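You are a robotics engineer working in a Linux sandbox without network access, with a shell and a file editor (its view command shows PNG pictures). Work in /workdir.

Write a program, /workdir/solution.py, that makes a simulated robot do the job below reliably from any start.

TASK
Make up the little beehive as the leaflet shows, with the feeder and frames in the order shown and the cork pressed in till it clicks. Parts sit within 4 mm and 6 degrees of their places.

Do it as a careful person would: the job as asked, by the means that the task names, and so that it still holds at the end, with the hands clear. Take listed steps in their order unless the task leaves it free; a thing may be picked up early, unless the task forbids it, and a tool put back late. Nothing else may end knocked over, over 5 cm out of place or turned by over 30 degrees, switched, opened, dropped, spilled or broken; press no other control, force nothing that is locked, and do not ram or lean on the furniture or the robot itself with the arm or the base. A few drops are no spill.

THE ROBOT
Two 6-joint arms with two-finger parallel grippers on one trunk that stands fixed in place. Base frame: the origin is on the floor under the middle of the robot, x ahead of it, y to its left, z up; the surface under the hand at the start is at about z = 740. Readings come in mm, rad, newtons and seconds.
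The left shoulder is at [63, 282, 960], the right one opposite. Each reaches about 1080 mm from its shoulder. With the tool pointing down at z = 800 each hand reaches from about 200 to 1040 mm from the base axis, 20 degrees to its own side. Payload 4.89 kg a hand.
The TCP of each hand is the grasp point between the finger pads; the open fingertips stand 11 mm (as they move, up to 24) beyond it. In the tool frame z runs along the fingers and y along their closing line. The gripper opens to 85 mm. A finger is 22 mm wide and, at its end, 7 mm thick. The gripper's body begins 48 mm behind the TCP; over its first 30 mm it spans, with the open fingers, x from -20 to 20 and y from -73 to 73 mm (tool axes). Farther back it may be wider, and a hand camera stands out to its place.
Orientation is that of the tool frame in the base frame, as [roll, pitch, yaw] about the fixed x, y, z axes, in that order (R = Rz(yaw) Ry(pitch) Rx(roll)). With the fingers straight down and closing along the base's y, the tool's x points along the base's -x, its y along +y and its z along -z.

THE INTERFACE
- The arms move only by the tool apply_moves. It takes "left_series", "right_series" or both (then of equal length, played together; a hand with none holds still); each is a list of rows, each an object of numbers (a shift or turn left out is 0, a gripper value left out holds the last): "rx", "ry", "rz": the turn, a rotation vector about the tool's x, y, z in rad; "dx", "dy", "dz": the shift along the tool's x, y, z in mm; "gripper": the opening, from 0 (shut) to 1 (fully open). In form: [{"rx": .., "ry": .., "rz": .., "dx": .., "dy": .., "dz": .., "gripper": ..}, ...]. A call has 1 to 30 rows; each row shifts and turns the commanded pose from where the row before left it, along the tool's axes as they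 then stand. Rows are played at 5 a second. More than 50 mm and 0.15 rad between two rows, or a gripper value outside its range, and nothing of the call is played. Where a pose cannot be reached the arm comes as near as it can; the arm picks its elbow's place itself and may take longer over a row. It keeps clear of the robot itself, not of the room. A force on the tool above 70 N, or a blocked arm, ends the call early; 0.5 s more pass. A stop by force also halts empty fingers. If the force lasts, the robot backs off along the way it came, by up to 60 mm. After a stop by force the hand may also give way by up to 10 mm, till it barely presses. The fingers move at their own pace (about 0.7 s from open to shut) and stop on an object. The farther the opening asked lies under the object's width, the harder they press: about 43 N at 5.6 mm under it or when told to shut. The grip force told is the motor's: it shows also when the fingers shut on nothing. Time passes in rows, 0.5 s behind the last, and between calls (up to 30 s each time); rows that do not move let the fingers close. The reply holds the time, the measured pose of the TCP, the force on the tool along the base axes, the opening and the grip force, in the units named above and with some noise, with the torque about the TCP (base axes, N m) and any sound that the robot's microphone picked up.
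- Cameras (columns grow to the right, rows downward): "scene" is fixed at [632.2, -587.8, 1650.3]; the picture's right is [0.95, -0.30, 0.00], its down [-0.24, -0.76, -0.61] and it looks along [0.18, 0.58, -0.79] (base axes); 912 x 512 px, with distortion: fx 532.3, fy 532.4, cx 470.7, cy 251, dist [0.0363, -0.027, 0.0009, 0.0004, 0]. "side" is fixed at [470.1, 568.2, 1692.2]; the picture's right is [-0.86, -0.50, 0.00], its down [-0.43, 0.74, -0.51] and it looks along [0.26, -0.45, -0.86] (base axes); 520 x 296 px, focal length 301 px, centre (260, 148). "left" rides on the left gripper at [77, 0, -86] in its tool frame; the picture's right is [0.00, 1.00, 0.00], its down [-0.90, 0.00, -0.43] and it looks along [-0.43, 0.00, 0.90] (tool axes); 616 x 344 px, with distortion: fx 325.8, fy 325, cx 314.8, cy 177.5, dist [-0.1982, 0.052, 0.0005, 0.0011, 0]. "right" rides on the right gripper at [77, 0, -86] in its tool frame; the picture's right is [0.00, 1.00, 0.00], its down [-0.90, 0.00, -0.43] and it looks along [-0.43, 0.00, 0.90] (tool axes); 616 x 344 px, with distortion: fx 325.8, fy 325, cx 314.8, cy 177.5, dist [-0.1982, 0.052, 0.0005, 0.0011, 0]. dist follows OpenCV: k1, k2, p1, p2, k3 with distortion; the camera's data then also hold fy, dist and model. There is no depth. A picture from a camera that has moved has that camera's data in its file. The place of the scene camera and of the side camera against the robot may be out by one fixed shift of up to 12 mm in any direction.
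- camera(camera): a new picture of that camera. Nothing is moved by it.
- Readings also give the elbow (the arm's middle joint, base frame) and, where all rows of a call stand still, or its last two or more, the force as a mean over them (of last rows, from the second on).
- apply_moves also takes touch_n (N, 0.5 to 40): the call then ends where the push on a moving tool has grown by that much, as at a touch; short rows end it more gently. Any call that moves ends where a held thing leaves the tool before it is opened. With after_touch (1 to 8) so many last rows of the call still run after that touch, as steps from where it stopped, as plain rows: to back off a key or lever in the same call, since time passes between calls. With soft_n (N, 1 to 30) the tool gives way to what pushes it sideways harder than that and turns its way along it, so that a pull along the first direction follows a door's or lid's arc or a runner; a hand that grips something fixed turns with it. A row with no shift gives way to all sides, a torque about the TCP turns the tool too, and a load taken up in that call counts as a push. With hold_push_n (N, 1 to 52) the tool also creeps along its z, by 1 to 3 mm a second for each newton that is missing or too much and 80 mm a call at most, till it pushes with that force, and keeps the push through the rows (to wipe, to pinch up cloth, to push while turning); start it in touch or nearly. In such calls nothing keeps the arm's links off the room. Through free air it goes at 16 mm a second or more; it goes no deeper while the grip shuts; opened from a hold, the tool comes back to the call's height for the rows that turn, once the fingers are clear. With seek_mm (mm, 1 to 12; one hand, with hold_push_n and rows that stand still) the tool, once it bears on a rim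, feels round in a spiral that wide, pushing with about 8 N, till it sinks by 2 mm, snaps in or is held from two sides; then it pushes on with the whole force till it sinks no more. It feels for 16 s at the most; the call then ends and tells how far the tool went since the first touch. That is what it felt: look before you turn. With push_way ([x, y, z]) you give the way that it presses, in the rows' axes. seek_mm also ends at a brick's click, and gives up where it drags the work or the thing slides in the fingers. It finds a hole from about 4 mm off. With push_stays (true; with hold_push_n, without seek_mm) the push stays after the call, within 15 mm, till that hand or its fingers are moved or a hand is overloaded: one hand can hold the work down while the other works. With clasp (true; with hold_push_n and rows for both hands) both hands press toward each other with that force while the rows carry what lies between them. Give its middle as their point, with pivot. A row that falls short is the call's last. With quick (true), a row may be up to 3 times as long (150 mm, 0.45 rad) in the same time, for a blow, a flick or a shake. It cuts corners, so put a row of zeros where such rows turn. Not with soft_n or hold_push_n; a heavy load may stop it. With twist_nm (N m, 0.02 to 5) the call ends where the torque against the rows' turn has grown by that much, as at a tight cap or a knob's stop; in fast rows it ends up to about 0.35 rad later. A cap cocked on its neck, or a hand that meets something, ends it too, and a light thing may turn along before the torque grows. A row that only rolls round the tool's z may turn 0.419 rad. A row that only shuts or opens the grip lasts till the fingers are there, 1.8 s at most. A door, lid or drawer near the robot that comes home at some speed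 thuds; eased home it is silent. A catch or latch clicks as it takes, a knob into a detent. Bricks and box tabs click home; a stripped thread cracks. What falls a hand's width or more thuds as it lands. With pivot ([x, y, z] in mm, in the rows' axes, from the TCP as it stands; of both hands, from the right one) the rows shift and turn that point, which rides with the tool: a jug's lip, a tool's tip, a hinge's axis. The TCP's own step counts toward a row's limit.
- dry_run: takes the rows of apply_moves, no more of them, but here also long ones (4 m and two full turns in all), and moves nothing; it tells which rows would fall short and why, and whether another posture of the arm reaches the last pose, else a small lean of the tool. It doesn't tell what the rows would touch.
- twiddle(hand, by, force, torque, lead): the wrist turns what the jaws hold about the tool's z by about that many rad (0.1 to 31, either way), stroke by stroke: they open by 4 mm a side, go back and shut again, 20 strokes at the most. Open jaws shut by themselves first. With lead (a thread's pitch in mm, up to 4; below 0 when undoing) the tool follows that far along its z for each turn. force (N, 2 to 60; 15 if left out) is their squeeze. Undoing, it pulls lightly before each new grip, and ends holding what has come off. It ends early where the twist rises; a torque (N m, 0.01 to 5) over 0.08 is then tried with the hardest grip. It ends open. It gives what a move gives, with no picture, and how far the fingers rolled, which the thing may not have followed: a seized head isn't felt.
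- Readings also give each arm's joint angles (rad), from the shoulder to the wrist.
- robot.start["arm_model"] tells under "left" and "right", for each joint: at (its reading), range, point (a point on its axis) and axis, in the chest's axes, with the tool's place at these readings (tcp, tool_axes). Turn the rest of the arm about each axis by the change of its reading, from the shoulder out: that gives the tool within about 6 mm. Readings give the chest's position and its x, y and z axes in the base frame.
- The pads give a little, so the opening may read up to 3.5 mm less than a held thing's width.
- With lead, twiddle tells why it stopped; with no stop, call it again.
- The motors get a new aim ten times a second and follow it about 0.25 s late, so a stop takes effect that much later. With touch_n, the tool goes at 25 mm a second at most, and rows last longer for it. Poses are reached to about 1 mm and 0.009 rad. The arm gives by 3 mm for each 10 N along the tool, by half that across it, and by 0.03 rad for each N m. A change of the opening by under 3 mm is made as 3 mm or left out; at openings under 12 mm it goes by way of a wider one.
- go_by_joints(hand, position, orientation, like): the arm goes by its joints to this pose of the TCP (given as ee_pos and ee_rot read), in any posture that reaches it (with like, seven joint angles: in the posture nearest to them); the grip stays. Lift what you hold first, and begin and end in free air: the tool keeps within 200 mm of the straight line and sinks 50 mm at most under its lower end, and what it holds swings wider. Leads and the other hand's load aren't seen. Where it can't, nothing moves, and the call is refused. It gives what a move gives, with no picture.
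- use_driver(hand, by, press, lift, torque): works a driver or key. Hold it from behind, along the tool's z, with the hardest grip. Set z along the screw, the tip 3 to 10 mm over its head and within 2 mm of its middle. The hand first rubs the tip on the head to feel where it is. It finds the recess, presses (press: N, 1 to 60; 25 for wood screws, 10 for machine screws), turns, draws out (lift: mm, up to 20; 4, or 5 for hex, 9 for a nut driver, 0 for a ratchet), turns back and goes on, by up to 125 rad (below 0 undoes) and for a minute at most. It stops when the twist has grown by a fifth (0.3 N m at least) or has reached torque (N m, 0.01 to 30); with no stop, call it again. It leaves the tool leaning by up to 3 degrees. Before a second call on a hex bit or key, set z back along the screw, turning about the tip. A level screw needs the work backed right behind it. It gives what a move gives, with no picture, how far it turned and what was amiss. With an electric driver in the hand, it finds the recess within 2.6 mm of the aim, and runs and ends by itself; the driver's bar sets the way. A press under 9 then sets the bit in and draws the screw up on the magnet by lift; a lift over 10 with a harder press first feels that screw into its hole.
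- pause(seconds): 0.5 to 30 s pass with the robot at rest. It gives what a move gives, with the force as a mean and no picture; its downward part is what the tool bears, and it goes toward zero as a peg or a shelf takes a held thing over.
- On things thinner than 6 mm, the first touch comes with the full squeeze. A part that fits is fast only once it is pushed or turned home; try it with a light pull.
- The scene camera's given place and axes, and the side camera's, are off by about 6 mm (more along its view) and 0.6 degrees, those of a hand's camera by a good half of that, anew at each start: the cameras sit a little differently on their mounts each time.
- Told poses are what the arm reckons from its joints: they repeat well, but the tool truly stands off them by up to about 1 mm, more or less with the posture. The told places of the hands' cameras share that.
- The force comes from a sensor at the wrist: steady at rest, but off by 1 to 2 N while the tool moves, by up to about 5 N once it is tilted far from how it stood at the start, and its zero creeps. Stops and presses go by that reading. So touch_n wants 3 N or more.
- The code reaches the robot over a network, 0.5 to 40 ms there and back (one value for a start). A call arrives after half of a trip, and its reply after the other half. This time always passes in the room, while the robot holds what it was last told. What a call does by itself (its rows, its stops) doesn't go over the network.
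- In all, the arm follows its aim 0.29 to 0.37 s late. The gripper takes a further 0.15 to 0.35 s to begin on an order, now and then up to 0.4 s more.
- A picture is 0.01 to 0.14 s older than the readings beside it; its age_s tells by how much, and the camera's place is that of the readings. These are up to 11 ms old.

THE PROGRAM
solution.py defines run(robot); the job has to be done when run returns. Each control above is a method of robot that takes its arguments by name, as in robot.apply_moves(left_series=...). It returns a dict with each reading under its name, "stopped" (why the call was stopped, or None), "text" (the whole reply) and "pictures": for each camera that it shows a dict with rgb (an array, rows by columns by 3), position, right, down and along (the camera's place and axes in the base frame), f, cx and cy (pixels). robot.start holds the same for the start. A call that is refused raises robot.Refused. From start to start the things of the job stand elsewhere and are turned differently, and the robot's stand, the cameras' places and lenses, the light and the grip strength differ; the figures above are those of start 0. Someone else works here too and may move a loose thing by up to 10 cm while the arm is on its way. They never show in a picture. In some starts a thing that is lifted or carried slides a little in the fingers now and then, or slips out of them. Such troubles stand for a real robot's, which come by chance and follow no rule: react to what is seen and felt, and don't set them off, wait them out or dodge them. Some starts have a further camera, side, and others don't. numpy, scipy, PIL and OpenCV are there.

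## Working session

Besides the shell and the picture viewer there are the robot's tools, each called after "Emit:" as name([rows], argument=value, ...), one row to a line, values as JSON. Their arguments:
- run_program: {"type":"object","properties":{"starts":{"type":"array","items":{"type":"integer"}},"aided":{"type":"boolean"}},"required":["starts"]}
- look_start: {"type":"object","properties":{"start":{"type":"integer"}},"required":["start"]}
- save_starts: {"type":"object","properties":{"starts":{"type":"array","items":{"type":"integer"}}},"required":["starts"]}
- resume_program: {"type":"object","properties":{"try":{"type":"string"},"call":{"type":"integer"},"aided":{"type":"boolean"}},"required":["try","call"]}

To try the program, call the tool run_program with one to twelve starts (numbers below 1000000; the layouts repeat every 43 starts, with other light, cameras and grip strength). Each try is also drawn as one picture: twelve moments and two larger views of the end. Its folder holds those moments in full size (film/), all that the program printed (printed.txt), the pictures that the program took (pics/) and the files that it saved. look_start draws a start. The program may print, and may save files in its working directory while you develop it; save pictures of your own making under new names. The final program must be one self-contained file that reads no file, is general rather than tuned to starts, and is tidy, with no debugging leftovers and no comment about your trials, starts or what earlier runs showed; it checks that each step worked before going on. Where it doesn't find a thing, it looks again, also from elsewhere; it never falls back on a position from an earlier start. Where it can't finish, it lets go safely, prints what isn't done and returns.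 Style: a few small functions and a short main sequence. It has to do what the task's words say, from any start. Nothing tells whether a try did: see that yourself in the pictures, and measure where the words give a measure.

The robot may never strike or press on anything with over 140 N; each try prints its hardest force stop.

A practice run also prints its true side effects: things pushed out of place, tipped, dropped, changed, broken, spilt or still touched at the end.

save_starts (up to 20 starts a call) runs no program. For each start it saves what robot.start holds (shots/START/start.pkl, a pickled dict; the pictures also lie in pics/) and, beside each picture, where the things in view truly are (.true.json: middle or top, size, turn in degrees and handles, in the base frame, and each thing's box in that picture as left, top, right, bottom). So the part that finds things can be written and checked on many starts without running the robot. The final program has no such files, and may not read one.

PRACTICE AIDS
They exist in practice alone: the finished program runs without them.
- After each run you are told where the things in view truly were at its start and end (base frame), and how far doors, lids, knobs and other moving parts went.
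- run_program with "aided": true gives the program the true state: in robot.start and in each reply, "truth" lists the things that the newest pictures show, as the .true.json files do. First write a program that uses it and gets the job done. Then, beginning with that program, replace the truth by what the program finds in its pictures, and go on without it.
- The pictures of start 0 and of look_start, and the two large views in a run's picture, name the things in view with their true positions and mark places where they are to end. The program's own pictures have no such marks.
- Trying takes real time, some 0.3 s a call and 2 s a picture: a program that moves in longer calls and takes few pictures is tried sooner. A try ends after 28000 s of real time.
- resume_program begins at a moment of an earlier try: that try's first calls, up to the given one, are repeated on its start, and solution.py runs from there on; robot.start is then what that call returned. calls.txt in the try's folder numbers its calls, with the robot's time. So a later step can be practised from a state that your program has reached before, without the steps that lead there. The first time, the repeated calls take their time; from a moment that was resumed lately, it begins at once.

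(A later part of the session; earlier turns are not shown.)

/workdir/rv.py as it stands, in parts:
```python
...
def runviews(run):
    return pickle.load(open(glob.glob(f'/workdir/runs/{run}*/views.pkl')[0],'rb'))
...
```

Emit:
run_program(starts=[43,81,91,70], aided=true)

```text
start 43: the program ran to its end; ended at 976 s after 459 calls; force stops 0; side effects: none; picture: runs/017_start43/film.png
truly, at the start (base frame, mm): hive floor middle [837.0, 53.0, 766.0], turned -103.0 degrees; entrance bar middle [1053.0, 175.0, 748.0], turned -93.0 degrees; hive body middle [722.0, 379.0, 797.0], turned -84.0 degrees; frame feeder middle [925.0, 311.0, 801.0], turned -90.0 degrees; honey frame middle [925.0, 399.0, 800.0], turned -90.0 degrees; brood frame middle [925.0, 443.0, 800.0], turned -90.0 degrees; brood frame middle [925.0, 267.0, 800.0], turned -90.0 degrees; honey frame middle [925.0, 355.0, 800.0], turned -90.0 degrees; crown board middle [725.0, -249.0, 751.0], turned -83.0 degrees; hive roof middle [952.0, -259.0, 782.0], turned -96.0 degrees; cork stopper middle [1034.0, -70.0, 753.0], turned -113.0 degrees; frame holder middle [925.0, 355.0, 793.0], turned -90.0 degrees
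truly, at the end (base frame, mm): hive floor middle [837.0, 53.0, 766.0], turned -103.0 degrees; entrance bar middle [779.0, 67.0, 772.0], turned -103.0 degrees; hive body middle [853.0, 50.0, 837.0], turned -103.0 degrees; frame feeder middle [836.0, -24.0, 844.0], turned -103.0 degrees; honey frame middle [844.0, 14.0, 843.0], turned -103.0 degrees; brood frame middle [861.0, 88.0, 843.0], turned -102.0 degrees; brood frame middle [853.0, 51.0, 843.0], turned -103.0 degrees; honey frame middle [869.0, 125.0, 843.0], turned -102.0 degrees; crown board middle [854.0, 52.0, 906.0], turned -103.0 degrees; hive roof middle [854.0, 50.0, 929.0], turned -103.0 degrees; cork stopper middle [854.0, 52.0, 919.0], turned -110.0 degrees
built 10 views 137 stucks 0 []

start 81: the program ran to its end; ended at 1143 s after 497 calls; force stops 0; side effects: none; picture: runs/017_start81/film.png
truly, at the start (base frame, mm): hive floor middle [637.0, 42.0, 766.0], turned 165.0 degrees; entrance bar middle [811.0, 101.0, 748.0], turned -93.0 degrees; hive body middle [574.0, 372.0, 797.0], turned -94.0 degrees; frame feeder middle [881.0, 146.0, 759.0], turned -150.0 degrees; honey frame middle [797.0, 406.0, 800.0], turned -93.0 degrees; brood frame middle [799.0, 450.0, 800.0], turned -93.0 degrees; brood frame middle [790.0, 275.0, 800.0], turned -93.0 degrees; honey frame middle [795.0, 363.0, 800.0], turned -93.0 degrees; crown board middle [569.0, -268.0, 751.0], turned -100.0 degrees; hive roof middle [802.0, -252.0, 782.0], turned -95.0 degrees; cork stopper middle [896.0, 61.0, 753.0], turned 42.0 degrees; frame holder middle [795.0, 363.0, 793.0], turned -93.0 degrees
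truly, at the end (base frame, mm): hive floor middle [637.0, 42.0, 766.0], turned 165.0 degrees; entrance bar middle [652.0, 99.0, 772.0], turned -14.0 degrees; hive body middle [632.0, 25.0, 837.0], turned 165.0 degrees; frame feeder middle [558.0, 45.0, 844.0], turned -15.0 degrees; honey frame middle [705.0, 6.0, 843.0], turned 165.0 degrees; brood frame middle [668.0, 16.0, 843.0], turned -15.0 degrees; brood frame middle [631.0, 25.0, 843.0], turned 165.0 degrees; honey frame middle [595.0, 35.0, 843.0], turned -15.0 degrees; crown board middle [633.0, 27.0, 906.0], turned 166.0 degrees; hive roof middle [633.0, 24.0, 929.0], turned -14.0 degrees; cork stopper middle [633.0, 27.0, 919.0], turned 26.0 degrees
built 10 views 153 stucks 2 ['to set the feeder down', 'to set the feeder down']

start 91: the program ran to its end; ended at 971 s after 443 calls; force stops 0; side effects: none; picture: runs/017_start91/film.png
truly, at the start (base frame, mm): hive floor middle [695.0, -19.0, 766.0], turned -93.0 degrees; entrance bar middle [865.0, -2.0, 748.0], turned -84.0 degrees; hive body middle [640.0, 347.0, 797.0], turned -71.0 degrees; frame feeder middle [928.0, -18.0, 751.0], turned 2.0 degrees; honey frame middle [864.0, 325.0, 800.0], turned -90.0 degrees; brood frame middle [864.0, 369.0, 800.0], turned -90.0 degrees; brood frame middle [864.0, 193.0, 800.0], turned -90.0 degrees; honey frame middle [864.0, 281.0, 800.0], turned -90.0 degrees; crown board middle [610.0, -365.0, 751.0], turned -93.0 degrees; hive roof middle [836.0, -356.0, 782.0], turned -90.0 degrees; cork stopper middle [900.0, -156.0, 753.0], turned -103.0 degrees
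truly, at the end (base frame, mm): hive floor middle [696.0, -19.0, 766.0], turned -93.0 degrees; entrance bar middle [637.0, -16.0, 772.0], turned -93.0 degrees; hive body middle [713.0, -21.0, 837.0], turned -94.0 degrees; frame feeder middle [709.0, -97.0, 844.0], turned -93.0 degrees; honey frame middle [711.0, -59.0, 843.0], turned -93.0 degrees; brood frame middle [715.0, 17.0, 843.0], turned -94.0 degrees; brood frame middle [713.0, -21.0, 843.0], turned -94.0 degrees; honey frame middle [718.0, 55.0, 843.0], turned -94.0 degrees; crown board middle [711.0, -23.0, 906.0], turned 86.0 degrees; hive roof middle [712.0, -22.0, 929.0], turned -94.0 degrees; cork stopper middle [711.0, -23.0, 919.0], turned -49.0 degrees
built 10 views 142 stucks 0 []

start 70: the program ran to its end; ended at 1316 s after 607 calls; force stops 0; side effects: none; picture: runs/017_start70/film.png
truly, at the start (base frame, mm): hive floor middle [753.0, -81.0, 766.0], turned 91.0 degrees; entrance bar middle [935.0, -30.0, 748.0], turned -66.0 degrees; hive body middle [715.0, 221.0, 797.0], turned -94.0 degrees; frame feeder middle [1045.0, 26.0, 787.0], turned -1.0 degrees; honey frame middle [917.0, 286.0, 800.0], turned -90.0 degrees; brood frame middle [917.0, 330.0, 800.0], turned -90.0 degrees; brood frame middle [918.0, 154.0, 800.0], turned -90.0 degrees; honey frame middle [918.0, 242.0, 800.0], turned -90.0 degrees; crown board middle [733.0, -446.0, 751.0], turned 91.0 degrees; hive roof middle [950.0, -421.0, 782.0], turned -88.0 degrees; cork stopper middle [893.0, -173.0, 753.0], turned -1.0 degrees
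truly, at the end (base frame, mm): hive floor middle [753.0, -81.0, 766.0], turned 91.0 degrees; entrance bar middle [811.0, -80.0, 772.0], turned 92.0 degrees; hive body middle [736.0, -81.0, 837.0], turned -89.0 degrees; frame feeder middle [738.0, -156.0, 844.0], turned -89.0 degrees; honey frame middle [737.0, -118.0, 843.0], turned -89.0 degrees; brood frame middle [737.0, -81.0, 843.0], turned -89.0 degrees; brood frame middle [735.0, -43.0, 843.0], turned -89.0 degrees; honey frame middle [736.0, -5.0, 843.0], turned -89.0 degrees; crown board middle [737.0, -80.0, 906.0], turned -89.0 degrees; hive roof middle [734.0, -80.0, 929.0], turned -89.0 degrees; cork stopper middle [737.0, -80.0, 919.0], turned 102.0 degrees
built 10 views 196 stucks 3 ['was stopped on its way', 'was stopped on its way', 'oof did not come along']
```

```bash
cd /workdir && rm -rf src_ctx5 && cp -r src src_ctx5; F='PICK\|STUCK\|HUNT\|hunted\|inspect\|site\|stop.*held'; echo 81; grep "$F\| load" runs/017_start81/log.txt | sed -n 1,26p | cut -c1-190; echo 70; grep -n "STUCK" -B3 -A1 runs/017_start70/log.txt | cut -c1-210;  grep "HUNT\|hunted\|inspect\| spot" runs/017_start70/log.txt | tail -n +14| cut -c1-170; tail -qn1 runs/017*/log.txt
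```

```text
81
[33 91s 151r] PICK feeder left aside rough cost 14.8 lean 14 hold [-23.3   2.2 -60.2 -64.3  76.6 -76.6] lift [  0.   0. 112.]
[45 126s 203r]  load [14] 0.72 d [ 0.9  2.1  1.   6.1 -0.8  1.5] err[-0.8 -0.8 -0.2] y-9.1 t94.1/101 w 68.0
[45 126s 203r] STUCK there was no way to set the feeder down score 0.72 in ['advance', 'carry_out', 'set_aside', 'carry']
[46 128s 207r] STUCK there was no way to set the feeder down score 0.72 in ['recover', 'put_down', 'set_aside', 'carry']
[68 172s 275r] HUNT feeder [882. 145. 759.] views from 23
[90 241s 386r]  inspect feeder [29, 30, 31] 0.76 err[-2.4 -0.4 -1.4] y-1.2 t99.5/101 up [ 0.99 -0.   -0.17]
[90 241s 386r]  hunted feeder [880. 146. 758.] err[-2.4 -0.4 -1.4] y-1.2 t99.5/101
[91 255s 413r] PICK feeder left aside rough cost 14.8 lean 14 hold [ 23.3  -2.2 -60.2 -73.7 -61.9  61.9] lift [  0.   0. 112.]
[103 281s 460r]  load [34] 0.72 d [ 1.1  0.9  1.4  1.1 -0.1  0. ] err[-0.4 -1.1 -1.5] y-1.6 t98.5/101 w 68.0
[104 285s 466r]  site [875. -37. 751.] up [1. 0. 0.]
[105 285s 467r]  load [35] 0.79 d [ 0.   0.   0.  -0.  -0.   0.1] err[-1.2 -0.8 -1.8] y73.9 t90.0/92 w 68.0
[120 325s 524r]  inspect feeder [36, 37, 38] 0.71 err[-2.   0.8 -0. ] y36.2 t90.0/89 up [ 1.  0. -0.]
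[121 331s 531r] PICK entrance bar left final  cost 2.0 lean 0 hold [ 40.    0.   26.9 180.    0.    0. ] lift [ 0.  0. 40.]
[133 354s 561r]  load [41] 0.83 d [ 0.1  0.4  0.   0.  -0.   0. ] err[-0.3 -0.8  0.9] y-0.2 t0.0/0 w 14.0
[134 358s 570r]  site [650.  99. 771.] up [-0.  0.  1.]
[137 363s 579r]  load [42, 43] 0.85 d [ 0.2  0.4  0.  -0.   0.  -0. ] err[0.5 0.5 0.6] y-0.5 t0.5/0 w 14.0
[140 366s 585r]  load [44, 45] 0.87 d [-0.   0.1  0.  -0.   0.  -0. ] err[ 0.7 -0.1  0.2] y-0.5 t0.3/0 w 14.0
[146 372s 595r]  load [46, 47] 0.85 d [ 0.2  0.1  0.  -0.   0.   0.1] err[ 0.2 -0.1  0.4] y-0.5 t0.3/1 w 14.0
[149 375s 603r]  load [48, 49] 0.88 d [-0.1 -0.2  0.  -0.   0.1  0.1] err[0.1 0.8 0.3] y-0.1 t0.4/0 w 14.0
[155 381s 617r]  load [50, 51] 0.85 d [ 0.1 -0.   0.  -0.   0.  -0.1] err[0.2 0.1 1. ] y0.5 t0.3/1 w 14.0
[158 384s 625r]  load [52, 53] 0.86 d [ 0.1 -0.  -0.   0.   0.   0.2] err[0.2 0.6 1.1] y0.3 t0.2/1 w 14.0
[164 391s 640r]  load [54, 55] 0.88 d [ 0.2  0.1  0.  -0.   0.  -0.2] err[-0.6  0.5  0.4] y-0.2 t0.5/0 w 14.0
[171 411s 670r] PICK body left final  cost 0.3 lean 0 hold [ -0.   75.  107.4   0.  180.    0. ] lift [ 0.  0. 24.]
[183 435s 708r]  load [60] 0.82 d [-0.1  1.1 -0.  -0.   0.   0. ] err[-0.7 -0.1  0.4] y0.0 t0.1/0 w 14.0
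[185 443s 728r]  site [631.  26. 837.] up [ 0. -0.  1.]
[188 447s 741r]  load [61, 62] 0.83 d [ 0.3 -0.3  0.  -0.1 -0.   0.3] err[-0.9  0.6  0.5] y0.2 t0.1/0 w 14.0
70
99-[211 448s 768r]  refind feeder [68] 0.9 moved 0.5 err[-0.5  0.1  0. ] y0.1 t0.0/0
100-[218 457s 784r]  load [69] 0.88 d [ 0.3  0.5  0.  -0.   0.   0.1] err[-1.  -0.1 -0.2] y0.0 t0.0/0 w 19.9
101-[219 459s 787r]   stop right row 6 : the held thing left the tool; the commanded pose is now the measured one  [695.6, 129.1, 902.7] [-0.8, 0.3, 0.0] 0.0
102:[219 459s 787r] STUCK the arm was stopped on its way score 0.88 in ['seat', 'hover', 'carry', 'travel']
103-[222 469s 800r] SURVEY
--
208-[439 936s 1572r]  refind cork [139] 0.82 moved 0.2 err[-1.1  0.2  0.3] y-1.1 t0.0/0
209-[446 945s 1585r]  load [140] 0 d [-0.3  0.7 -0.1  0.  -0.  -0.1] err[-0.4  0.   0.4] y-1.0 t0.0/0 w 31.9
210-[447 947s 1589r]   stop right row 5 : the held thing left the tool; the commanded pose is now the measured one  [890.6, -172.4, 906.8] [-0.9, 0.7, -0.1] 0.0
211:[447 947s 1589r] STUCK the arm was stopped on its way score 0 in ['seat', 'hover', 'carry', 'travel']
212-[450 956s 1599r] SURVEY
--
237-[528 1144s 1901r]  refind roof [166] 0.82 moved 0.8 err[-1.3 -0.1  0. ] y-0.3 t0.0/0
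238-[530 1150s 1910r]  refind roof [167] 0.86 moved 0.4 err[-0.9 -0.   0. ] y-0.2 t0.0/0
239-[536 1160s 1923r]   stop right row 5 : the held thing left the tool; the commanded pose is now the measured one  [949.0, -420.4, 855.2] [-0.2, 0.7, 1.0] 0.0
240:[538 1163s 1927r] STUCK the roof did not come along score 0.86 in ['do_step', 'advance', 'carry_out', 'grip']
241-[539 1169s 1934r] SURVEY
[205 431s 745r]  inspect feeder [64, 65, 66] 0.7 err[-0.2  1.3  0. ] y-0.3 t0.0/0 up [ 0. -0.  1.]
[239 494s 843r]  spot feeder 0.78 err[0.1 0.5 0. ] y0.3 t0.0/0
[239 494s 843r] HUNT feeder [698. 143. 842.] views from 78
[264 570s 950r]  inspect feeder [84, 85, 86] 0.69 err[-0.5  0.4  0. ] y0.3 t0.0/0 up [ 0. -0.  1.]
[264 570s 950r]  hunted feeder [699. 142. 787.] err[-0.5  0.4  0. ] y0.3 t0.0/0
[467 982s 1639r]  spot cork 0.75 err[-1.   0.2  0.3] y-7.6 t0.0/0
[467 982s 1639r] HUNT cork [ 891. -171.  883.] views from 149
[491 1055s 1750r]  inspect cork [155, 156, 157] 0.79 err[-0.2 -0.1  0.3] y-10.8 t0.0/0 up [-0. -0.  1.]
[491 1055s 1750r]  hunted cork [ 891. -172.  753.] err[-0.2 -0.1  0.3] y-10.8 t0.0/0
[556 1194s 1970r]  spot roof 0.82 err[-0.3  0.2  0. ] y0.2 t0.0/0
[556 1194s 1970r] HUNT roof [ 949. -421.  805.] views from 176
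[574 1237s 2038r]  inspect roof [182, 183, 184] 0.85 err[-0.8  0.2 -0. ] y0.2 t0.0/0 up [0. 0. 1.]
[574 1237s 2038r]  hunted roof [ 952. -422.  781.] err[-0.8  0.2 -0. ] y0.2 t0.0/0
[459 976s 1688r] END
[607 1316s 2171r] END
[497 1143s 1925r] END
[443 971s 1702r] END
```

```bash
cd /workdir && grep -h VERIFY runs/017*/log.txt | cut -d']' -f2- | cut -c8-120 | sort | awk '{print}' | cut -c1-100
```

```text
 body True 0.7 [ 0.3  1.2 -0.  -0.  -0.  -0.2] err[-0.2  1.7 -0.5] y0.2 t0.0/0
 body True 0.75 [-0.1 -0.1 -0.  -0.   0.  -0.1] err[ 0.1 -0.  -0.4] y0.4 t0.0/0
 body True 0.76 [-0.2  0.6 -0.   0.  -0.  -0.2] err[-1.8  0.6 -0.5] y0.3 t0.0/0
 body True 0.77 [ 0.5  0.3  0.  -0.  -0.   0.1] err[-0.4 -0.8 -0.4] y0.4 t0.0/0
 brood frame True 0.68 [ 0.2 -0.7 -0.  -0.   0.   0.1] err[-1.   0.1 -0.1] y0.4 t0.0/0
 brood frame True 0.69 [ 0.1  0.7 -0.   0.  -0.  -0. ] err[-1.  -0.4 -0.1] y0.3 t0.0/0
 brood frame True 0.72 [ 0.1 -0.7  0.   0.   0.  -0.4] err[ 1.1 -0.  -0. ] y-0.1 t0.0/0
 brood frame True 0.74 [-0.5 -0.4  0.  -0.  -0.  -0. ] err[-0.5  1.1 -0.2] y0.2 t0.0/0
 brood frame True 0.75 [-0.5 -0.7  0.  -0.   0.  -0.1] err[ 0.4 -0.6 -0.1] y0.3 t0.0/0
 brood frame True 0.77 [ 0.4  1.3  0.   0.   0.  -0.1] err[-1.2  1.8 -0.2] y0.2 t0.0/0
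 brood frame True 0.81 [-0.2  0.1  0.  -0.   0.   0.2] err[-0.1 -0.4 -0.1] y-0.4 t0.1/0
 brood frame True 0.83 [-0.1  0.4  0.   0.  -0.  -0.1] err[-0.6 -0.4 -0.1] y0.2 t0.1/0
 cork True 0.64 [ 0.3 -0.2  0.   0.   0.  -0. ] err[-0.5 -1.4 -0.4] y-82.6 t0.1/0
 cork True 0.67 [ 0.5  0.1 -0.   0.   0.  -0.1] err[-0.9  0.3 -0.6] y-40.3 t0.0/0
 cork True 0.69 [-0.  -0.3  0.   0.   0.   0.2] err[-0.3 -0.1 -0.7] y-10.2 t0.0/0
 cork True 0.72 [ 0.4 -0.4  0.   0.   0.  -0.4] err[-0.3  0.1 -0.4] y-75.1 t0.1/0
 crown board False 0.82 [-3.7  0.3  0.   0.  -0.  -0. ] err[-0.6  0.2 -0.3] y0.3 t0.1/0
 crown board True 0.84 [ 2.5 -0.  -0.  -0.  -0.  -0. ] err[-0.9 -0.3 -0.3] y0.3 t0.1/0
 crown board True 0.86 [ 0.5 -0.7  0.  -0.   0.   0.2] err[-0.5  0.5 -0.5] y0.6 t0.1/0
 crown board True 0.86 [ 0.6 -0.2  0.   0.  -0.  -0. ] err[-0.  -0.5 -0.3] y0.2 t0.1/0
 crown board True 0.87 [-0.5  2.2 -0.  -0.   0.   0.5] err[-1.   0.1 -0.4] y-0.3 t0.0/0
 entrance bar False 0.83 [-0.5  2.1  7.5 -3.5 -3.1  0.9] err[-0.8 -0.1  1.5] y0.5 t4.7/3
 entrance bar False 0.87 [-0.4 -1.2  3.6 -0.   0.  -0. ] err[-1.6  0.4  2.6] y-0.4 t0.0/0
 entrance bar True 0.79 [-0.5 -1.2 -0.   0.  -0.   0.4] err[ 0.1 -0.6 -1. ] y-0.1 t0.0/0
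 entrance bar True 0.86 [ 0.7 -0.2  0.  -0.   0.   0. ] err[ 0.7 -0.5 -1. ] y0.3 t0.0/0
 entrance bar True 0.86 [-1.1  0.   0.   0.   0.   0.4] err[-1.2  0.7 -1. ] y-0.2 t0.0/0
 entrance bar True 0.89 [ 1.6 -0.5  0.  -0.   0.   0.2] err[ 0.2 -0.6 -1. ] y-0.2 t0.0/0
 feeder True 0.76 [ 0.3  0.3  0.  -0.  -0.   0.3] err[-0.9  0.1 -0.1] y-0.4 t0.0/0
 feeder True 0.77 [-0.2  1.5  0.   0.  -0.  -0. ] err[-1.1 -0.6 -0.2] y0.1 t0.0/0
 feeder True 0.77 [-0.5  1.6  1.5  0.1 -0.  -0.2] err[-1.6 -0.5  1.4] y0.1 t0.0/0
 feeder True 0.78 [-0.8  0.2  0.  -0.   0.   0.2] err[-0.6  0.9 -0.2] y0.5 t0.0/0
 honey frame True 0.77 [-0.1  0.1  0.  -0.  -0.   0.1] err[-1.2  0.6 -0.1] y0.3 t0.0/0
 honey frame True 0.78 [-0.4 -0.6 -0.   0.  -0.   0.2] err[ 0.4  0.2 -0. ] y0.5 t0.1/0
 honey frame True 0.79 [-0.2  0.  -0.   0.  -0.   0.2] err[-0.   0.7 -0.2] y0.4 t0.0/0
 honey frame True 0.8 [ 0.4 -0.8 -0.   0.   0.  -0.3] err[-1.1  0.  -0.1] y0.0 t0.0/0
 honey frame True 0.81 [ 0.  -0.8 -0.  -0.  -0.   0.3] err[ 0.1  0.  -0. ] y-0.4 t0.1/0
 honey frame True 0.82 [ 0.1 -1.1 -0.   0.   0.  -0.1] err[-0.7  1.5 -0.2] y0.2 t0.1/0
 honey frame True 0.83 [ 0.   0.9  1.2  0.1 -0.  -0.4] err[-0.4 -0.2  1.3] y0.0 t0.0/0
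 honey frame True 0.84 [-0.1  0.2  1.1  0.1 -0.   0.2] err[ 0.1 -1.1  1.1] y-0.5 t0.0/0
 roof True 0.8 [-0.7  0.9  0.   0.   0.  -0.2] err[-0.1  0.  -0.7] y-0.2 t0.1/0
 roof True 0.81 [-0.7  2.5  0.   0.  -0.   0.3] err[-1.8  1.2 -0.9] y-0.5 t0.0/0
 roof True 0.84 [ 0.1 -0.6  0.  -0.   0.   0. ] err[-0.1 -0.3 -0.7] y0.4 t0.1/0
 roof True 0.88 [ 0.1  2.1  0.   0.  -0.   0.5] err[ 0.5  0.6 -0.9] y0.2 t0.0/0
```

```bash
cd /workdir && for r in 43 81 91 70; do echo "== $r"; awk '/PICK entrance bar.*final/{p=1} /ADDED entrance/{p=0} p' runs/017_start$r/log.txt | grep "down\|stop\|VERIFY\|load\|hive" | cut -d']' -f2- | cut -c1-125 | awk '/ load/{l=$0;next} /refind hive/{h=$0;next} /stop/{print "     " l; print "     " h; s=1; next} {print}'; done | cut -c1-120
```

```text
== 43
       load [24, 25] 0.92 d [-0.   0.2  0.   0.  -0.   0. ] err[-0.6 -2.3 -0.2] y0.2 t0.1/0 w 14.0
       refind hive [24, 25] 0.67 moved 0.4 err[-0.7 -1.3  0. ] y0.3 t0.0/0
  down [-0.2  0.2  0.9 -0.3  0.  -0.1]
 VERIFY entrance bar True 0.86 [ 0.7 -0.2  0.  -0.   0.   0. ] err[ 0.7 -0.5 -1. ] y0.3 t0.0/0
== 81
       load [44, 45] 0.87 d [-0.   0.1  0.  -0.   0.  -0. ] err[ 0.7 -0.1  0.2] y-0.5 t0.3/0 w 14.0
       refind hive [44, 45] 0.73 moved 0.2 err[-1.5  0.3 -0. ] y0.3 t0.0/0
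  down [ 0.3  0.1 16.4  0.2 -0.3  0.3]
       load [48, 49] 0.88 d [-0.1 -0.2  0.  -0.   0.1  0.1] err[0.1 0.8 0.3] y-0.1 t0.4/0 w 14.0
       refind hive [48, 49] 0.74 moved 0.1 err[-1.4  0.4 -0. ] y0.4 t0.0/0
  down [ 0.5 -0.7 16.  -0.1 -0.3  0. ]
       load [52, 53] 0.86 d [ 0.1 -0.  -0.   0.   0.   0.2] err[0.2 0.6 1.1] y0.3 t0.2/1 w 14.0
       refind hive [52, 53] 0.74 moved 0.2 err[-0.7  0.4 -0. ] y0.4 t0.0/0
  down [-0.4  0.3  1.4 -0.1  0.5  0.2]
 VERIFY entrance bar True 0.86 [-1.1  0.   0.   0.   0.   0.4] err[-1.2  0.7 -1. ] y-0.2 t0.0/0
== 91
       load [17, 18] 0.88 d [-0.   0.1 -0.   0.  -0.   0.1] err[-0.5 -0.2  0.4] y0.1 t0.3/0 w 14.0
       refind hive [17, 18] 0.71 moved 0.2 err[ 0.6 -0.5  0. ] y-0.5 t0.0/0
  down [ 0.1 -0.7  1.3  0.3  0.1  0.1]
 VERIFY entrance bar True 0.79 [-0.5 -1.2 -0.   0.  -0.   0.4] err[ 0.1 -0.6 -1. ] y-0.1 t0.0/0
== 70
       load [17, 18] 0.74 d [ 0.  -0.4  0.  -0.6 -0.   1. ] err[ 2.2  1.4 -8.1] y-0.7 t0.2/4 w 14.1
       refind hive [17, 18] 0.69 moved 0.2 err[-0.4  1.2  0. ] y0.7 t0.0/0
  down [ 0.1  0.1  0.2  0.1  0.1 -0. ]
 VERIFY entrance bar False 0.83 [-0.5  2.1  7.5 -3.5 -3.1  0.9] err[-0.8 -0.1  1.5] y0.5 t4.7/3
       load [28, 29] 0.81 d [-0.2 -0.4  2.1 -0.4  0.6  0.4] err[-0.5  0.1 -1.4] y-0.4 t0.5/1 w 14.1
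       refind hive [28, 29] 0.62 moved 0.3 err[-1.2  0.1 -0. ] y0.6 t0.0/0
  down [-0.3  0.5 -0.1 -0.   0.1 -0. ]
 VERIFY entrance bar False 0.87 [-0.4 -1.2  3.6 -0.   0.  -0. ] err[-1.6  0.4  2.6] y-0.4 t0.0/0
       load [39, 40] 0.79 d [-0.2 -0.   0.   0.  -0.  -0.2] err[-0.8 -0.7 -1. ] y-0.3 t0.3/1 w 14.1
       refind hive [39, 40] 0.63 moved 0.3 err[-1. -0. -0.] y0.5 t0.0/0
  down [-1.  -0.5  7.5  0.1  0.5 -0.1]
       load [43, 44] 0.78 d [-0.2  0.  -0.   0.   0.  -0. ] err[-0.3  0.1 -2.1] y-0.4 t0.7/3 w 14.1
       refind hive [43, 44] 0.63 moved 0.5 err[-1.2  0.4 -0. ] y0.6 t0.0/0
  down [ 0.3 -0.3 -0.7 -0.1 -0.5 -0. ]
 VERIFY entrance bar True 0.89 [ 1.6 -0.5  0.  -0.   0.   0.2] err[ 0.2 -0.6 -1. ] y-0.2 t0.0/0
```

```bash
cd /workdir && for r in 43 91; do echo "== $r"; awk '/PICK crown/{p=1} /ADDED crown/{p=0} p' runs/017_start$r/log.txt | cut -d']' -f2- | cut -c1-125 ; done; grep -h surveyed runs/017*/log.txt | sed 's/.*\[array/[array/' | cut -c1-150 | uniq
```

```text
== 43
 PICK crown board right final  cost 1.4 lean 12 hold [ -2.6   2.6  31.7  64.6 155.9  -6.8] lift [ 0.  0. 24.]
  refind crown board [88] 0.83 moved 0.3 err[-0.4 -0.3  0.5] y0.2 t0.0/0
  refind crown board [89] 0.77 moved 0.5 err[-0.3  0.1  0.5] y0.2 t0.0/0
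  load [90] 0.86 d [-0.3 -0.2  0.2 -0.2  0.  -0.1] err[ 0.1 -0.  -0.2] y0.4 t0.2/1 w 45.6
  site [853.  50. 906.] up [-0. -0.  1.]
  post True [ 755.  276. 1142.]
  load [91, 92] 0.82 d [-0.  -0.3  0.  -0.1 -0.  -0. ] err[-0.1 -0.1 -0. ] y-0.5 t0.3/0 w 45.6
  refind hive [91, 92] 0.69 moved 0.4 err[-0.4 -0.5  0.2] y0.3 t0.1/0
  load [93, 94] 0.82 d [ 0.1  0.4 -0.  -0.1 -0.  -0.1] err[ 0.  -0.5  0.1] y0.0 t0.5/0 w 45.6
  refind hive [93, 94] 0.7 moved 0.3 err[-0.5 -0.9  0.2] y0.3 t0.1/0
   stop right row 6 : touch  [849.3, 47.5, 925.9] [-0.5, -1.1, -0.2] 45.6
  down [ 0.3 -0.1  0.5 -0.  -0.3 -0.3]
  load [95, 96] 0.82 d [ 0.1 -0.2 -0.  -0.   0.  -0.1] err[-0.4  0.   0.2] y0.2 t0.3/0 w 45.6
  refind hive [95, 96] 0.58 moved 14.1 err[ 2.5 13.   0.2] y0.5 t0.1/0
  refind hive [97, 98] 0.47 moved 10.4 err[0.6 2.8 0.2] y0.3 t0.1/0
 VERIFY crown board False 0.82 [-3.7  0.3  0.   0.  -0.  -0. ] err[-0.6  0.2 -0.3] y0.3 t0.1/0
 PICK crown board left final  cost 1.3 lean 12 hold [   2.6    2.6   31.7   64.6 -155.9    6.8] lift [ 0.  0. 24.]
  refind crown board [99] 0.82 moved 1.3 err[-1.4 -0.8 -0.3] y0.3 t0.1/0
  refind crown board [100] 0.77 moved 0.2 err[-1.5 -0.7 -0.3] y0.3 t0.1/0
  load [101] 0.88 d [-0.2 -0.1  0.   0.  -0.   0.1] err[-1.6 -0.4 -0.5] y0.2 t0.1/0 w 45.6
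  site [854.  53. 906.] up [-0. -0.  1.]
  post True [ 758. -169. 1142.]
  load [102, 103] 0.83 d [ 0.5 -0.2  0.  -0.1  0.1 -0. ] err[-1.3 -0.6 -0.7] y0.2 t0.5/0 w 45.6
  refind hive [102, 103] 0.65 moved 2.2 err[-0.4  0.8  0.2] y0.5 t0.1/0
  load [104, 105] 0.81 d [-0.2  0.2 -0.  -0.   0.  -0.1] err[-1.2 -0.4 -0.6] y-0.2 t0.1/0 w 45.6
  refind hive [104, 105] 0.72 moved 0.7 err[-0.3  1.5  0.2] y0.5 t0.1/0
   stop left row 7 : touch  [850.7, 55.3, 926.0] [-1.0, -0.3, -0.4] 45.6
  down [0.4 0.1 0.3 0.1 0.  0.2]
  load [106, 107] 0.83 d [ 0.1 -0.  -0.  -0.1  0.   0.2] err[-1.2 -0.2  0. ] y-0.4 t0.1/0 w 45.6
  refind hive [106, 107] 0.55 moved 10.5 err[-2.5 -8.8  0.2] y0.7 t0.1/0
  refind hive [108, 109] 0.47 moved 8.4 err[-0.4 -0.6  0.2] y0.3 t0.1/0
 VERIFY crown board True 0.84 [ 2.5 -0.  -0.  -0.  -0.  -0. ] err[-0.9 -0.3 -0.3] y0.3 t0.1/0
== 91
 PICK crown board right final  cost 0.7 lean 0 hold [ -0.    0.   29.9   0.  180.    0. ] lift [ 0.  0. 24.]
  refind crown board [88] 0.82 moved 0.5 err[-0.8  0.2  0.5] y0.1 t0.0/0
  refind crown board [89] 0.66 moved 0.7 err[-0.1 -0.   0.5] y0.0 t0.0/0
  load [90] 0.78 d [-0.3 -0.4  0.   0.  -0.1 -0.1] err[-0.3  0.1  0.4] y0.1 t0.1/0 w 46.0
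  site [713. -21. 906.] up [0. 0. 1.]
  post True [ 614.  202. 1141.]
  load [91, 92] 0.82 d [ 0.  -0.4 -0.   0.   0.  -0. ] err[-0.2 -0.5 -1.1] y-0.4 t0.2/0 w 46.0
  refind hive [91, 92] 0.7 moved 0.3 err[ 1.4 -0.7  0.2] y-0.5 t0.1/0
  load [93, 94] 0.81 d [ 0.1 -0.2  0.1  0.  -0.1 -0. ] err[-0.1  0.   0.2] y0.2 t0.4/0 w 46.0
  refind hive [93, 94] 0.55 moved 0.3 err[ 1.2 -0.9  0.2] y-0.6 t0.1/0
   stop right row 7 : touch  [713.6, -21.7, 925.1] [-0.2, -0.1, -0.8] 46.0
  down [ 0.5  0.2  0.7 -0.1 -0.2 -0.1]
  load [95, 96] 0.8 d [ 0.3  0.   0.   0.  -0.1  0.1] err[ 0.  -0.3 -0.6] y0.1 t0.3/0 w 46.0
  refind hive [95, 96] 0.46 moved 0.2 err[ 1.3 -0.8  0.2] y-0.6 t0.1/0
  refind hive [97, 98] 0.46 moved 0.3 err[ 1.6 -0.7  0.2] y-0.6 t0.1/0
 VERIFY crown board True 0.86 [ 0.6 -0.2  0.   0.  -0.  -0. ] err[-0.  -0.5 -0.3] y0.2 t0.1/0
[array([ 0.2, -0.6,  2.3,  0.1,  0.1, -0.1]), array([ 1.9, -1.2,  3.1,  0.1, -0. , -0.1])]
[array([ 1.1, -0.8, -2.5,  0.1, -0.2,  0.2]), array([ 1.2, -1.6, -6.2, -0. , -0.4, -0.1])]
[array([ 0.8,  2.5, -1.9,  0.1, -0.1, -0.3]), array([-3.6,  0.5,  1.3, -0.3,  0.3,  0.3])]
[array([-2.5, -0.4, -1.3,  0.1,  0. ,  0.4]), array([-2.3, -0.5,  6. ,  0.6, -0.2, -0.6])]
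```

```bash
cd /workdir && python rv.py 017_start70 1.0 2 17a 18a 19a 20a 32a 33a && awk '/PICK entrance bar.*final/{p=1} /ADDED entrance/{p=0} p' runs/017_start70/log.txt | grep "PICK\|load\|refind" | head -24 | cut -d']' -f2- | cut -c1-125; python - <<'E'
from rv import *
for r in (43,81,91,70):
    D=runviews(f'017_start{r}'); last=None; o=[]
    for d in D:
        if any(n=='crown board' for n,_ in d['built']):
            c=[t['centre'][:2] for t in d['truth'] or [] if 'crown' in t['name']][-1:]
            if c and c!=last: o.append((d['n'],len(d['built']),c[0])); last=c
    print(r,o)
E
```

```text
 PICK entrance bar left final  cost 5.9 lean 36 hold [ -28.2    0.    28.7   -0.  -144.    -0. ] lift [ 0.  0. 24.]
  refind entrance bar [12] 0.89 moved 2.2 err[ 0.9  2.2 -0. ] y-0.3 t0.0/0
  refind entrance bar [13] 0.86 moved 0.5 err[ 0.8  1.7 -0. ] y-0.3 t0.0/0
  load [14] 0.79 d [-0.   0.1 -0.   0.1 -0.  -0.1] err[ 0.6  1.6 -0. ] y-0.2 t0.0/0 w 14.1
  load [15, 16] 0.73 d [-3.9 -0.1  4.  -0.   4.2 -0.3] err[ 0.4  0.7 -7.7] y-0.0 t4.2/0 w 14.1
  refind hive [15, 16] 0.73 moved 0.3 err[-0.4  1.   0. ] y0.7 t0.0/0
  load [17, 18] 0.74 d [ 0.  -0.4  0.  -0.6 -0.   1. ] err[ 2.2  1.4 -8.1] y-0.7 t0.2/4 w 14.1
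  refind hive [17, 18] 0.69 moved 0.2 err[-0.4  1.2  0. ] y0.7 t0.0/0
  load [19, 20] 0.72 d [ 0.1  0.4  0.   0.3  0.  -0.4] err[ 1.3  0.9 -6.8] y0.1 t0.1/3 w 14.1
  refind hive [19, 20] 0.68 moved 0.4 err[-0.8  1.1  0. ] y0.7 t0.0/0
  refind hive [21, 22] 0.74 moved 0.3 err[-0.7  1.4  0. ] y0.4 t0.0/0
 PICK entrance bar right final  cost 1.5 lean 5 hold [ 40.    0.   26.9 180.    0.    0. ] lift [ 0.  0. 48.]
  refind entrance bar [23] 0.87 moved 1.6 err[ 0.4 -1.2  1.5] y0.5 t4.7/3
  refind entrance bar [24] 0.84 moved 0.7 err[ 0.6 -0.4  1.5] y0.4 t4.7/3
  load [25] 0.89 d [-0.1 -0.6  0.   0.   0.   0.1] err[ 0.2 -0.   0.6] y0.5 t4.6/6 w 14.1
  load [26, 27] 0.78 d [ 0.3  0.2  0.  -0.  -0.  -0.2] err[-0.5 -0.2  0.5] y0.4 t0.4/2 w 14.1
  refind hive [26, 27] 0.65 moved 1.6 err[-1.4 -0.1  0. ] y0.4 t0.0/0
  load [28, 29] 0.81 d [-0.2 -0.4  2.1 -0.4  0.6  0.4] err[-0.5  0.1 -1.4] y-0.4 t0.5/1 w 14.1
  refind hive [28, 29] 0.62 moved 0.3 err[-1.2  0.1 -0. ] y0.6 t0.0/0
  load [30, 31] 0.78 d [-0.   0.4 -0.   0.   0.   0. ] err[-0.7  0.1 -1.1] y-0.5 t0.1/0 w 14.1
  refind hive [30, 31] 0.62 moved 0.2 err[-1.3 -0.  -0. ] y0.6 t0.0/0
  refind hive [32, 33] 0.77 moved 0.7 err[-0.8  0.4 -0. ] y0.6 t0.0/0
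 PICK entrance bar right final  cost 1.7 lean 0 hold [ 40.    0.   26.9 180.    0.    0. ] lift [ 0.  0. 40.]
  refind entrance bar [34] 0.85 moved 1.0 err[-0.9 -0.2  2.6] y-0.4 t0.0/0
43 [(110, 8, [854.0, 52.0]), (122, 8, [854.0, 53.0]), (133, 9, [854.0, 52.0])]
81 [(134, 8, [632.0, 28.0]), (139, 8, [633.0, 27.0])]
91 [(99, 8, [713.0, -21.0]), (104, 8, [712.0, -22.0]), (107, 8, [712.0, -21.0]), (111, 8, [711.0, -22.0]), (119, 8, [710.0, -22.0]), (127, 8, [710.0, -23.0]), (129, 8, [711.0, -23.0])]
70 [(138, 8, [736.0, -81.0]), (164, 8, [737.0, -80.0])]
```

View /workdir/pics/a.png

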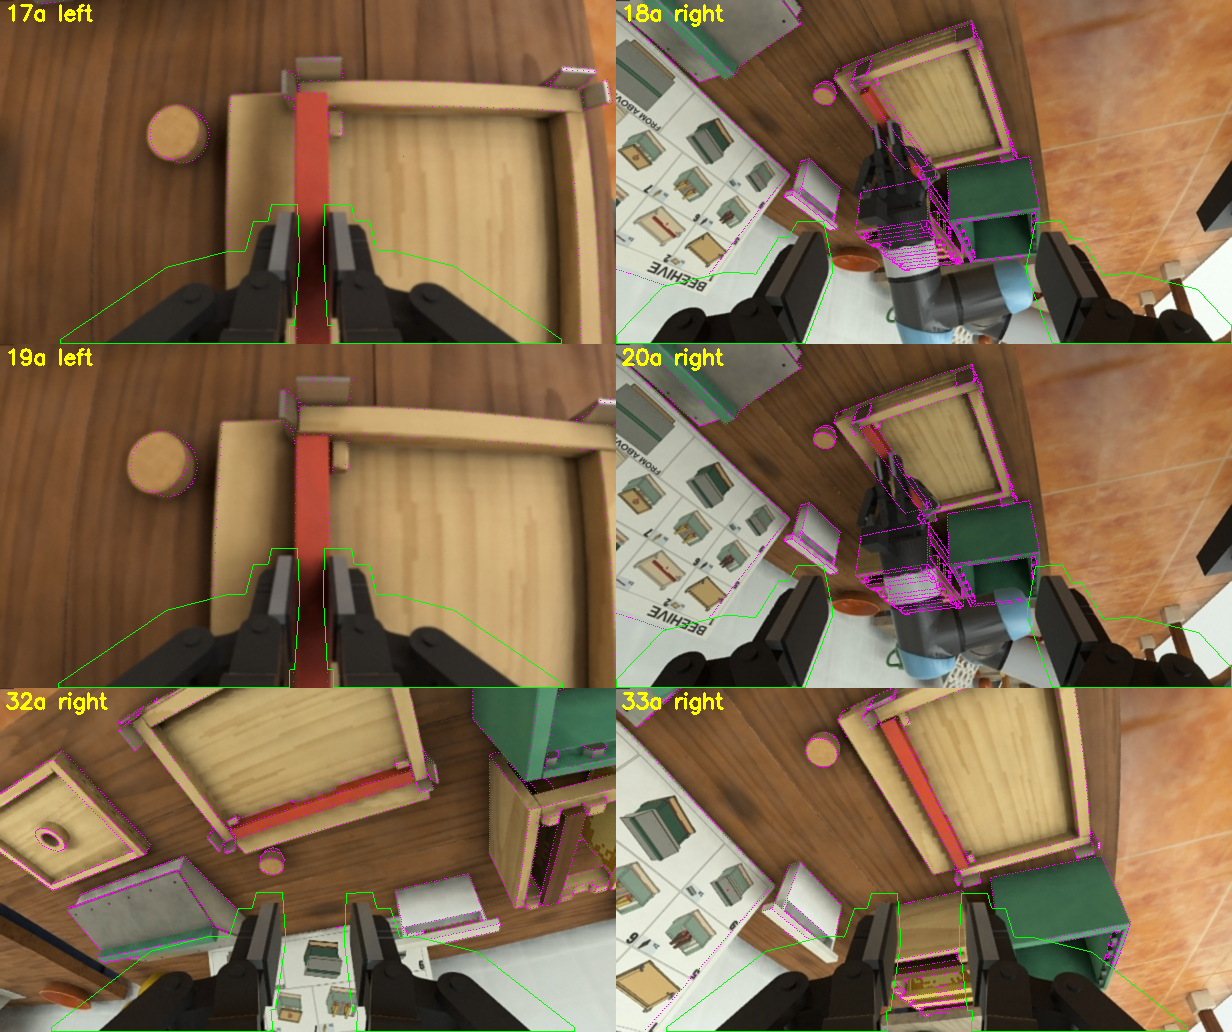

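```bash
cd /workdir && for r in 91 81; do awk '/PICK cork/{p=1} /ADDED roof/{p=0} p' runs/017_start$r/log.txt | cut -d']' -f2- | cut -c1-135 | grep -v "refind cork\|site\|post\|refind roof"; done
```

```text
 PICK cork right final  cost 1.3 lean 0 hold [  -0.    -0.    37.9 -109.6  142.8    0. ] lift [ 0.  0. 24.]
  load [101] 0 d [-0.4 -0.  -0.   0.  -0.   0.1] err[ 0.3 -0.   0.4] y-75.7 t0.0/0 w 32.0
  load [102] 0 d [ 0.3 -0.5 -0.  -0.  -0.  -0.3] err[1.  0.2 0.6] y-74.7 t0.5/1 w 32.0
  refind hive [102] 0.66 moved 0.4 err[ 1.9 -0.5  0.2] y-0.6 t0.1/0
  load [103] 0 d [-0.4 -0.1 -0.  -0.  -0.   0.2] err[0.5 0.3 0.8] y-74.9 t0.2/0 w 32.0
  refind hive [103] 0.59 moved 0.7 err[ 1.1 -0.4  0.2] y-0.6 t0.1/0
   stop right row 7 : touch  [712.5, -21.1, 951.4] [-0.1, -0.5, -0.8] 32.0
  down [ 0.4 -0.5  8.7 -0.   0.3 -0.1]
  load [104] 0 d [-0.2  0.6 -0.  -0.  -0.   0. ] err[ 0.6 -0.2  0.2] y-74.9 t0.2/0 w 32.0
  refind hive [104] 0.63 moved 0.8 err[ 0.8 -1.1  0.2] y-0.6 t0.1/0
  load [105, 106] 0 d [ 0.4 -0.7  0.  -0.   0.  -0.2] err[0.7 0.4 0.3] y-74.7 t0.4/0 w 32.0
  refind hive [105, 106] 0.69 moved 0.4 err[ 0.8 -0.7  0.2] y-0.7 t0.0/0
   stop right row 8 : touch  [711.4, -20.8, 951.3] [0.0, 0.6, 0.7] 32.0
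  down [-0.5  0.4  8.6  0.1  0.3 -0.3]
  load [107, 108] 0 d [-0.1  0.2 -0.   0.  -0.   0. ] err[-0.   0.2  0.1] y-75.2 t0.3/0 w 32.0
  refind hive [107, 108] 0.66 moved 0.4 err[ 0.4 -0.6  0.2] y-0.7 t0.1/0
  load [109, 110] 0 d [ 0.1  0.1 -0.   0.   0.   0. ] err[0.7 0.4 0.1] y-74.7 t0.5/1 w 32.0
  refind hive [109, 110] 0.7 moved 0.1 err[ 0.3 -0.6  0.2] y-0.7 t0.1/0
   stop right row 7 : touch  [710.9, -21.8, 951.0] [-0.3, 0.0, -0.2] 32.0
  down [ 0.6 -0.1  8.3  0.1  0.  -0.3]
  load [111, 112] 0 d [ 0.  -0.3 -0.   0.  -0.  -0.1] err[ 0.8  0.4 -0.2] y-75.0 t0.1/0 w 32.0
  refind hive [111, 112] 0.65 moved 0.8 err[-0.1 -1.2  0.2] y-0.7 t0.1/0
  load [113, 114] 0 d [-0.2  0.3 -0.   0.   0.   0. ] err[ 0.5 -0.1  0.3] y-75.0 t0.1/0 w 32.0
  refind hive [113, 114] 0.67 moved 0.3 err[-0.3 -1.1  0.2] y-0.7 t0.1/0
   stop right row 7 : touch  [711.2, -20.8, 952.0] [0.3, -0.7, 0.7] 32.0
  down [-0.9 -0.   9.3  0.   0.  -0.2]
  load [115, 116] 0 d [ 0.1 -0.1  0.   0.   0.  -0.1] err[ 0.9  0.3 -0.2] y-75.0 t0.0/0 w 32.0
  refind hive [115, 116] 0.66 moved 0.1 err[-0.3 -1.   0.2] y-0.7 t0.1/0
  load [117, 118] 0 d [ 0.  -0.1  0.  -0.  -0.  -0. ] err[ 0.4 -0.   0.1] y-74.4 t0.5/0 w 32.0
  refind hive [117, 118] 0.69 moved 0.2 err[-0.2 -0.9  0.2] y-0.7 t0.1/0
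   stop right row 6 : touch  [709.6, -23.4, 952.7] [-0.2, -0.1, 0.5] 32.0
  down [ 0.5 -0.3 10.   0.  -0.1 -0.1]
  load [119, 120] 0 d [ 0.1 -0.2  0.   0.  -0.   0. ] err[ 0.7 -0.1  0.5] y-75.0 t0.1/0 w 32.0
  refind hive [119, 120] 0.63 moved 1.1 err[-0.7 -1.9  0.2] y-0.7 t0.1/0
  load [121, 122] 0 d [-0.2  0.4 -0.   0.  -0.   0. ] err[0.4 0.5 0.3] y-75.0 t0.3/0 w 32.0
  refind hive [121, 122] 0.66 moved 0.2 err[-0.8 -1.7  0.2] y-0.6 t0.1/0
   stop right row 7 : touch  [709.1, -22.2, 951.7] [0.7, 0.2, -0.2] 32.0
  down [-0.1 -0.6  8.9  0.1 -0.1 -0.2]
  load [123, 124] 0 d [ 0.1  0.  -0.  -0.  -0.  -0.1] err[ 0.8 -0.2  0.5] y-74.9 t0.1/0 w 32.0
  refind hive [123, 124] 0.63 moved 0.7 err[-1.5 -1.6  0.2] y-0.7 t0.1/0
  load [125, 126] 0 d [ 0.1 -0.   0.  -0.   0.   0.1] err[ 0.7 -0.4  0.5] y-74.9 t0.5/1 w 32.0
  refind hive [125, 126] 0.65 moved 0.1 err[-1.5 -1.6  0.2] y-0.6 t0.1/0
   stop right row 10 : touch  [710.3, -23.1, 945.0] [-0.3, 0.2, 0.8] 32.0
  down [ 0.1 -0.   2.2 -0.1 -0.2 -0.2]
  load [127, 128] 0 d [-0.1  0.4 -0.  -0.  -0.  -0.1] err[-0.2 -0.3 -0.2] y-74.9 t0.3/0 w 32.0
  refind hive [127, 128] 0.62 moved 0.9 err[-0.8 -2.3  0.2] y-0.6 t0.1/0
   stop right row 11 : touch  [710.4, -23.3, 957.4] [0.3, 0.0, 1.7] 0.0
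    right  HEARD snap [710.4, -23.0, 956.0] [-2.5, -2.1, 19.6] 0.0
  refind hive [129, 130] 0.8 moved 0.4 err[-2.2 -2.3  0.2] y-0.6 t0.1/0
 VERIFY cork True 0.72 [ 0.4 -0.4  0.   0.   0.  -0.4] err[-0.3  0.1 -0.4] y-75.1 t0.1/0
 ADDED cork [  0.6   0.4 165.   -0.   -0.  149.5]
 PICK roof right final  cost 0.5 lean 0 hold [ -0.    0.   91.3   0.  180.    0. ] lift [ 0.  0. 24.]
  load [133] 0.93 d [ 0.  -0.   0.  -0.  -0.  -0.1] err[-0.   0.8 -0.3] y0.4 t0.0/0 w 18.0
  load [134, 135] 0.83 d [ 0.5 -0.  -0.1 -0.  -0.  -0. ] err[ 0.1  0.  -0.7] y-0.0 t0.2/0 w 18.0
  refind hive [134, 135] 0.42 moved 1.9 err[-0.5 -1.4  0.2] y-0.7 t0.1/0
  load [136, 137] 0.84 d [-0.   0.2 -0.  -0.1  0.   0. ] err[-0.1 -0.6  0.2] y0.6 t0.4/0 w 18.0
  refind hive [136, 137] 0.41 moved 0.6 err[-0.6 -2.   0.2] y-0.8 t0.1/0
   stop right row 26 : touch  [712.1, -21.7, 978.2] [0.2, -0.4, -1.7] 18.0
  down [ 0.4  0.4  0.6  0.1  0.  -0. ]
  load [138, 139] 0.85 d [-0.  -0.2  0.   0.   0.   0.1] err[-0.   0.2 -0.1] y-0.0 t0.1/0 w 18.0
  refind hive [138, 139] 0.44 moved 1.4 err[-0.5 -0.7  0.2] y-0.6 t0.1/0
  refind hive [140, 141] 0.46 moved 0.9 err[ 0.3 -1.1  0.2] y-0.8 t0.1/0
 VERIFY roof True 0.8 [-0.7  0.9  0.   0.   0.  -0.2] err[-0.1  0.  -0.7] y-0.2 t0.1/0
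 PICK cork left final  cost 1.4 lean 12 hold [ -3.5   2.   39.7  43.6 162.6  -4.6] lift [ 0.  0. 24.]
  load [136] 0 d [ 0.6  0.4 -0.1 -0.   0.  -0. ] err[-1.1  0.8 -0.1] y-40.2 t0.1/0 w 32.0
  load [137] 0 d [-0.5  0.1  0.   0.  -0.   0.1] err[-1.   0.8  0.1] y-40.4 t0.3/0 w 32.0
  refind hive [137] 0.77 moved 0.9 err[-0.  -0.3  0.1] y0.4 t0.0/0
  load [138] 0 d [ 0.2  0.  -0.  -0.   0.   0. ] err[-1.2  0.9 -0.2] y-40.5 t0.0/0 w 32.0
  refind hive [138] 0.74 moved 0.1 err[-0.  -0.4  0.1] y0.3 t0.0/0
   stop left row 9 : touch  [628.8, 30.9, 947.0] [-0.3, -0.2, 0.9] 32.0
  down [ 0.6  0.   2.5  0.  -0.1 -0.1]
  load [139] 0 d [ 0.2 -0.2 -0.   0.   0.   0.2] err[-1.   1.3 -0.1] y-40.6 t0.1/0 w 32.0
  refind hive [139] 0.77 moved 0.6 err[ 0.2 -0.9  0.2] y0.2 t0.0/0
   stop left row 10 : touch  [628.3, 32.2, 959.1] [-0.5, -0.1, 0.9] 0.0
    left  HEARD snap [628.1, 32.1, 957.3] [-4.2, 4.6, 35.5] 0.0
  refind hive [140, 141] 0.79 moved 0.6 err[-1.1 -1.5  0.1] y0.4 t0.0/0
 VERIFY cork True 0.67 [ 0.5  0.1 -0.   0.   0.  -0.1] err[-0.9  0.3 -0.6] y-40.3 t0.0/0
 ADDED cork [   0.3   -2.9  165.     0.    -0.  -179.7]
 PICK roof right final  cost 0.5 lean 0 hold [ -0.    0.   91.3   0.  180.    0. ] lift [ 0.  0. 32.]
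  load [144] 0.92 d [ 0.   0.9  0.   0.1 -0.  -0.2] err[-1.   2.6 -0.1] y-0.1 t0.2/0 w 18.0
  load [145, 146] 0.8 d [ 0.2 -0.8  0.1 -0.   0.   0.6] err[-2.   0.4  0.7] y-0.6 t0.1/1 w 18.0
  refind hive [145, 146] 0.45 moved 0.6 err[-1.5 -1.   0.1] y0.3 t0.0/0
  load [147, 148] 0.79 d [ 0.  -0.4  0.  -0.  -0.  -0.1] err[-1.6  0.3  0.2] y-0.0 t0.1/1 w 18.0
  refind hive [147, 148] 0.44 moved 0.3 err[-1.4 -1.3  0.1] y0.3 t0.0/0
   stop right row 26 : touch  [630.7, 24.8, 978.8] [-1.0, -1.3, 0.9] 18.0
  down [ 0.6  0.3  0.8  0.1 -0.1 -0. ]
  load [149, 150] 0.84 d [ 0.1  0.4  0.  -0.1  0.   0. ] err[-2.4  0.7 -0.1] y-0.9 t0.3/0 w 18.0
  refind hive [149, 150] 0.42 moved 1.0 err[-1.7 -0.3  0.1] y0.4 t0.0/0
  refind hive [151, 152] 0.44 moved 1.6 err[-1.5  1.3  0.1] y0.4 t0.0/0
 VERIFY roof True 0.81 [-0.7  2.5  0.   0.  -0.   0.3] err[-1.8  1.2 -0.9] y-0.5 t0.0/0
```

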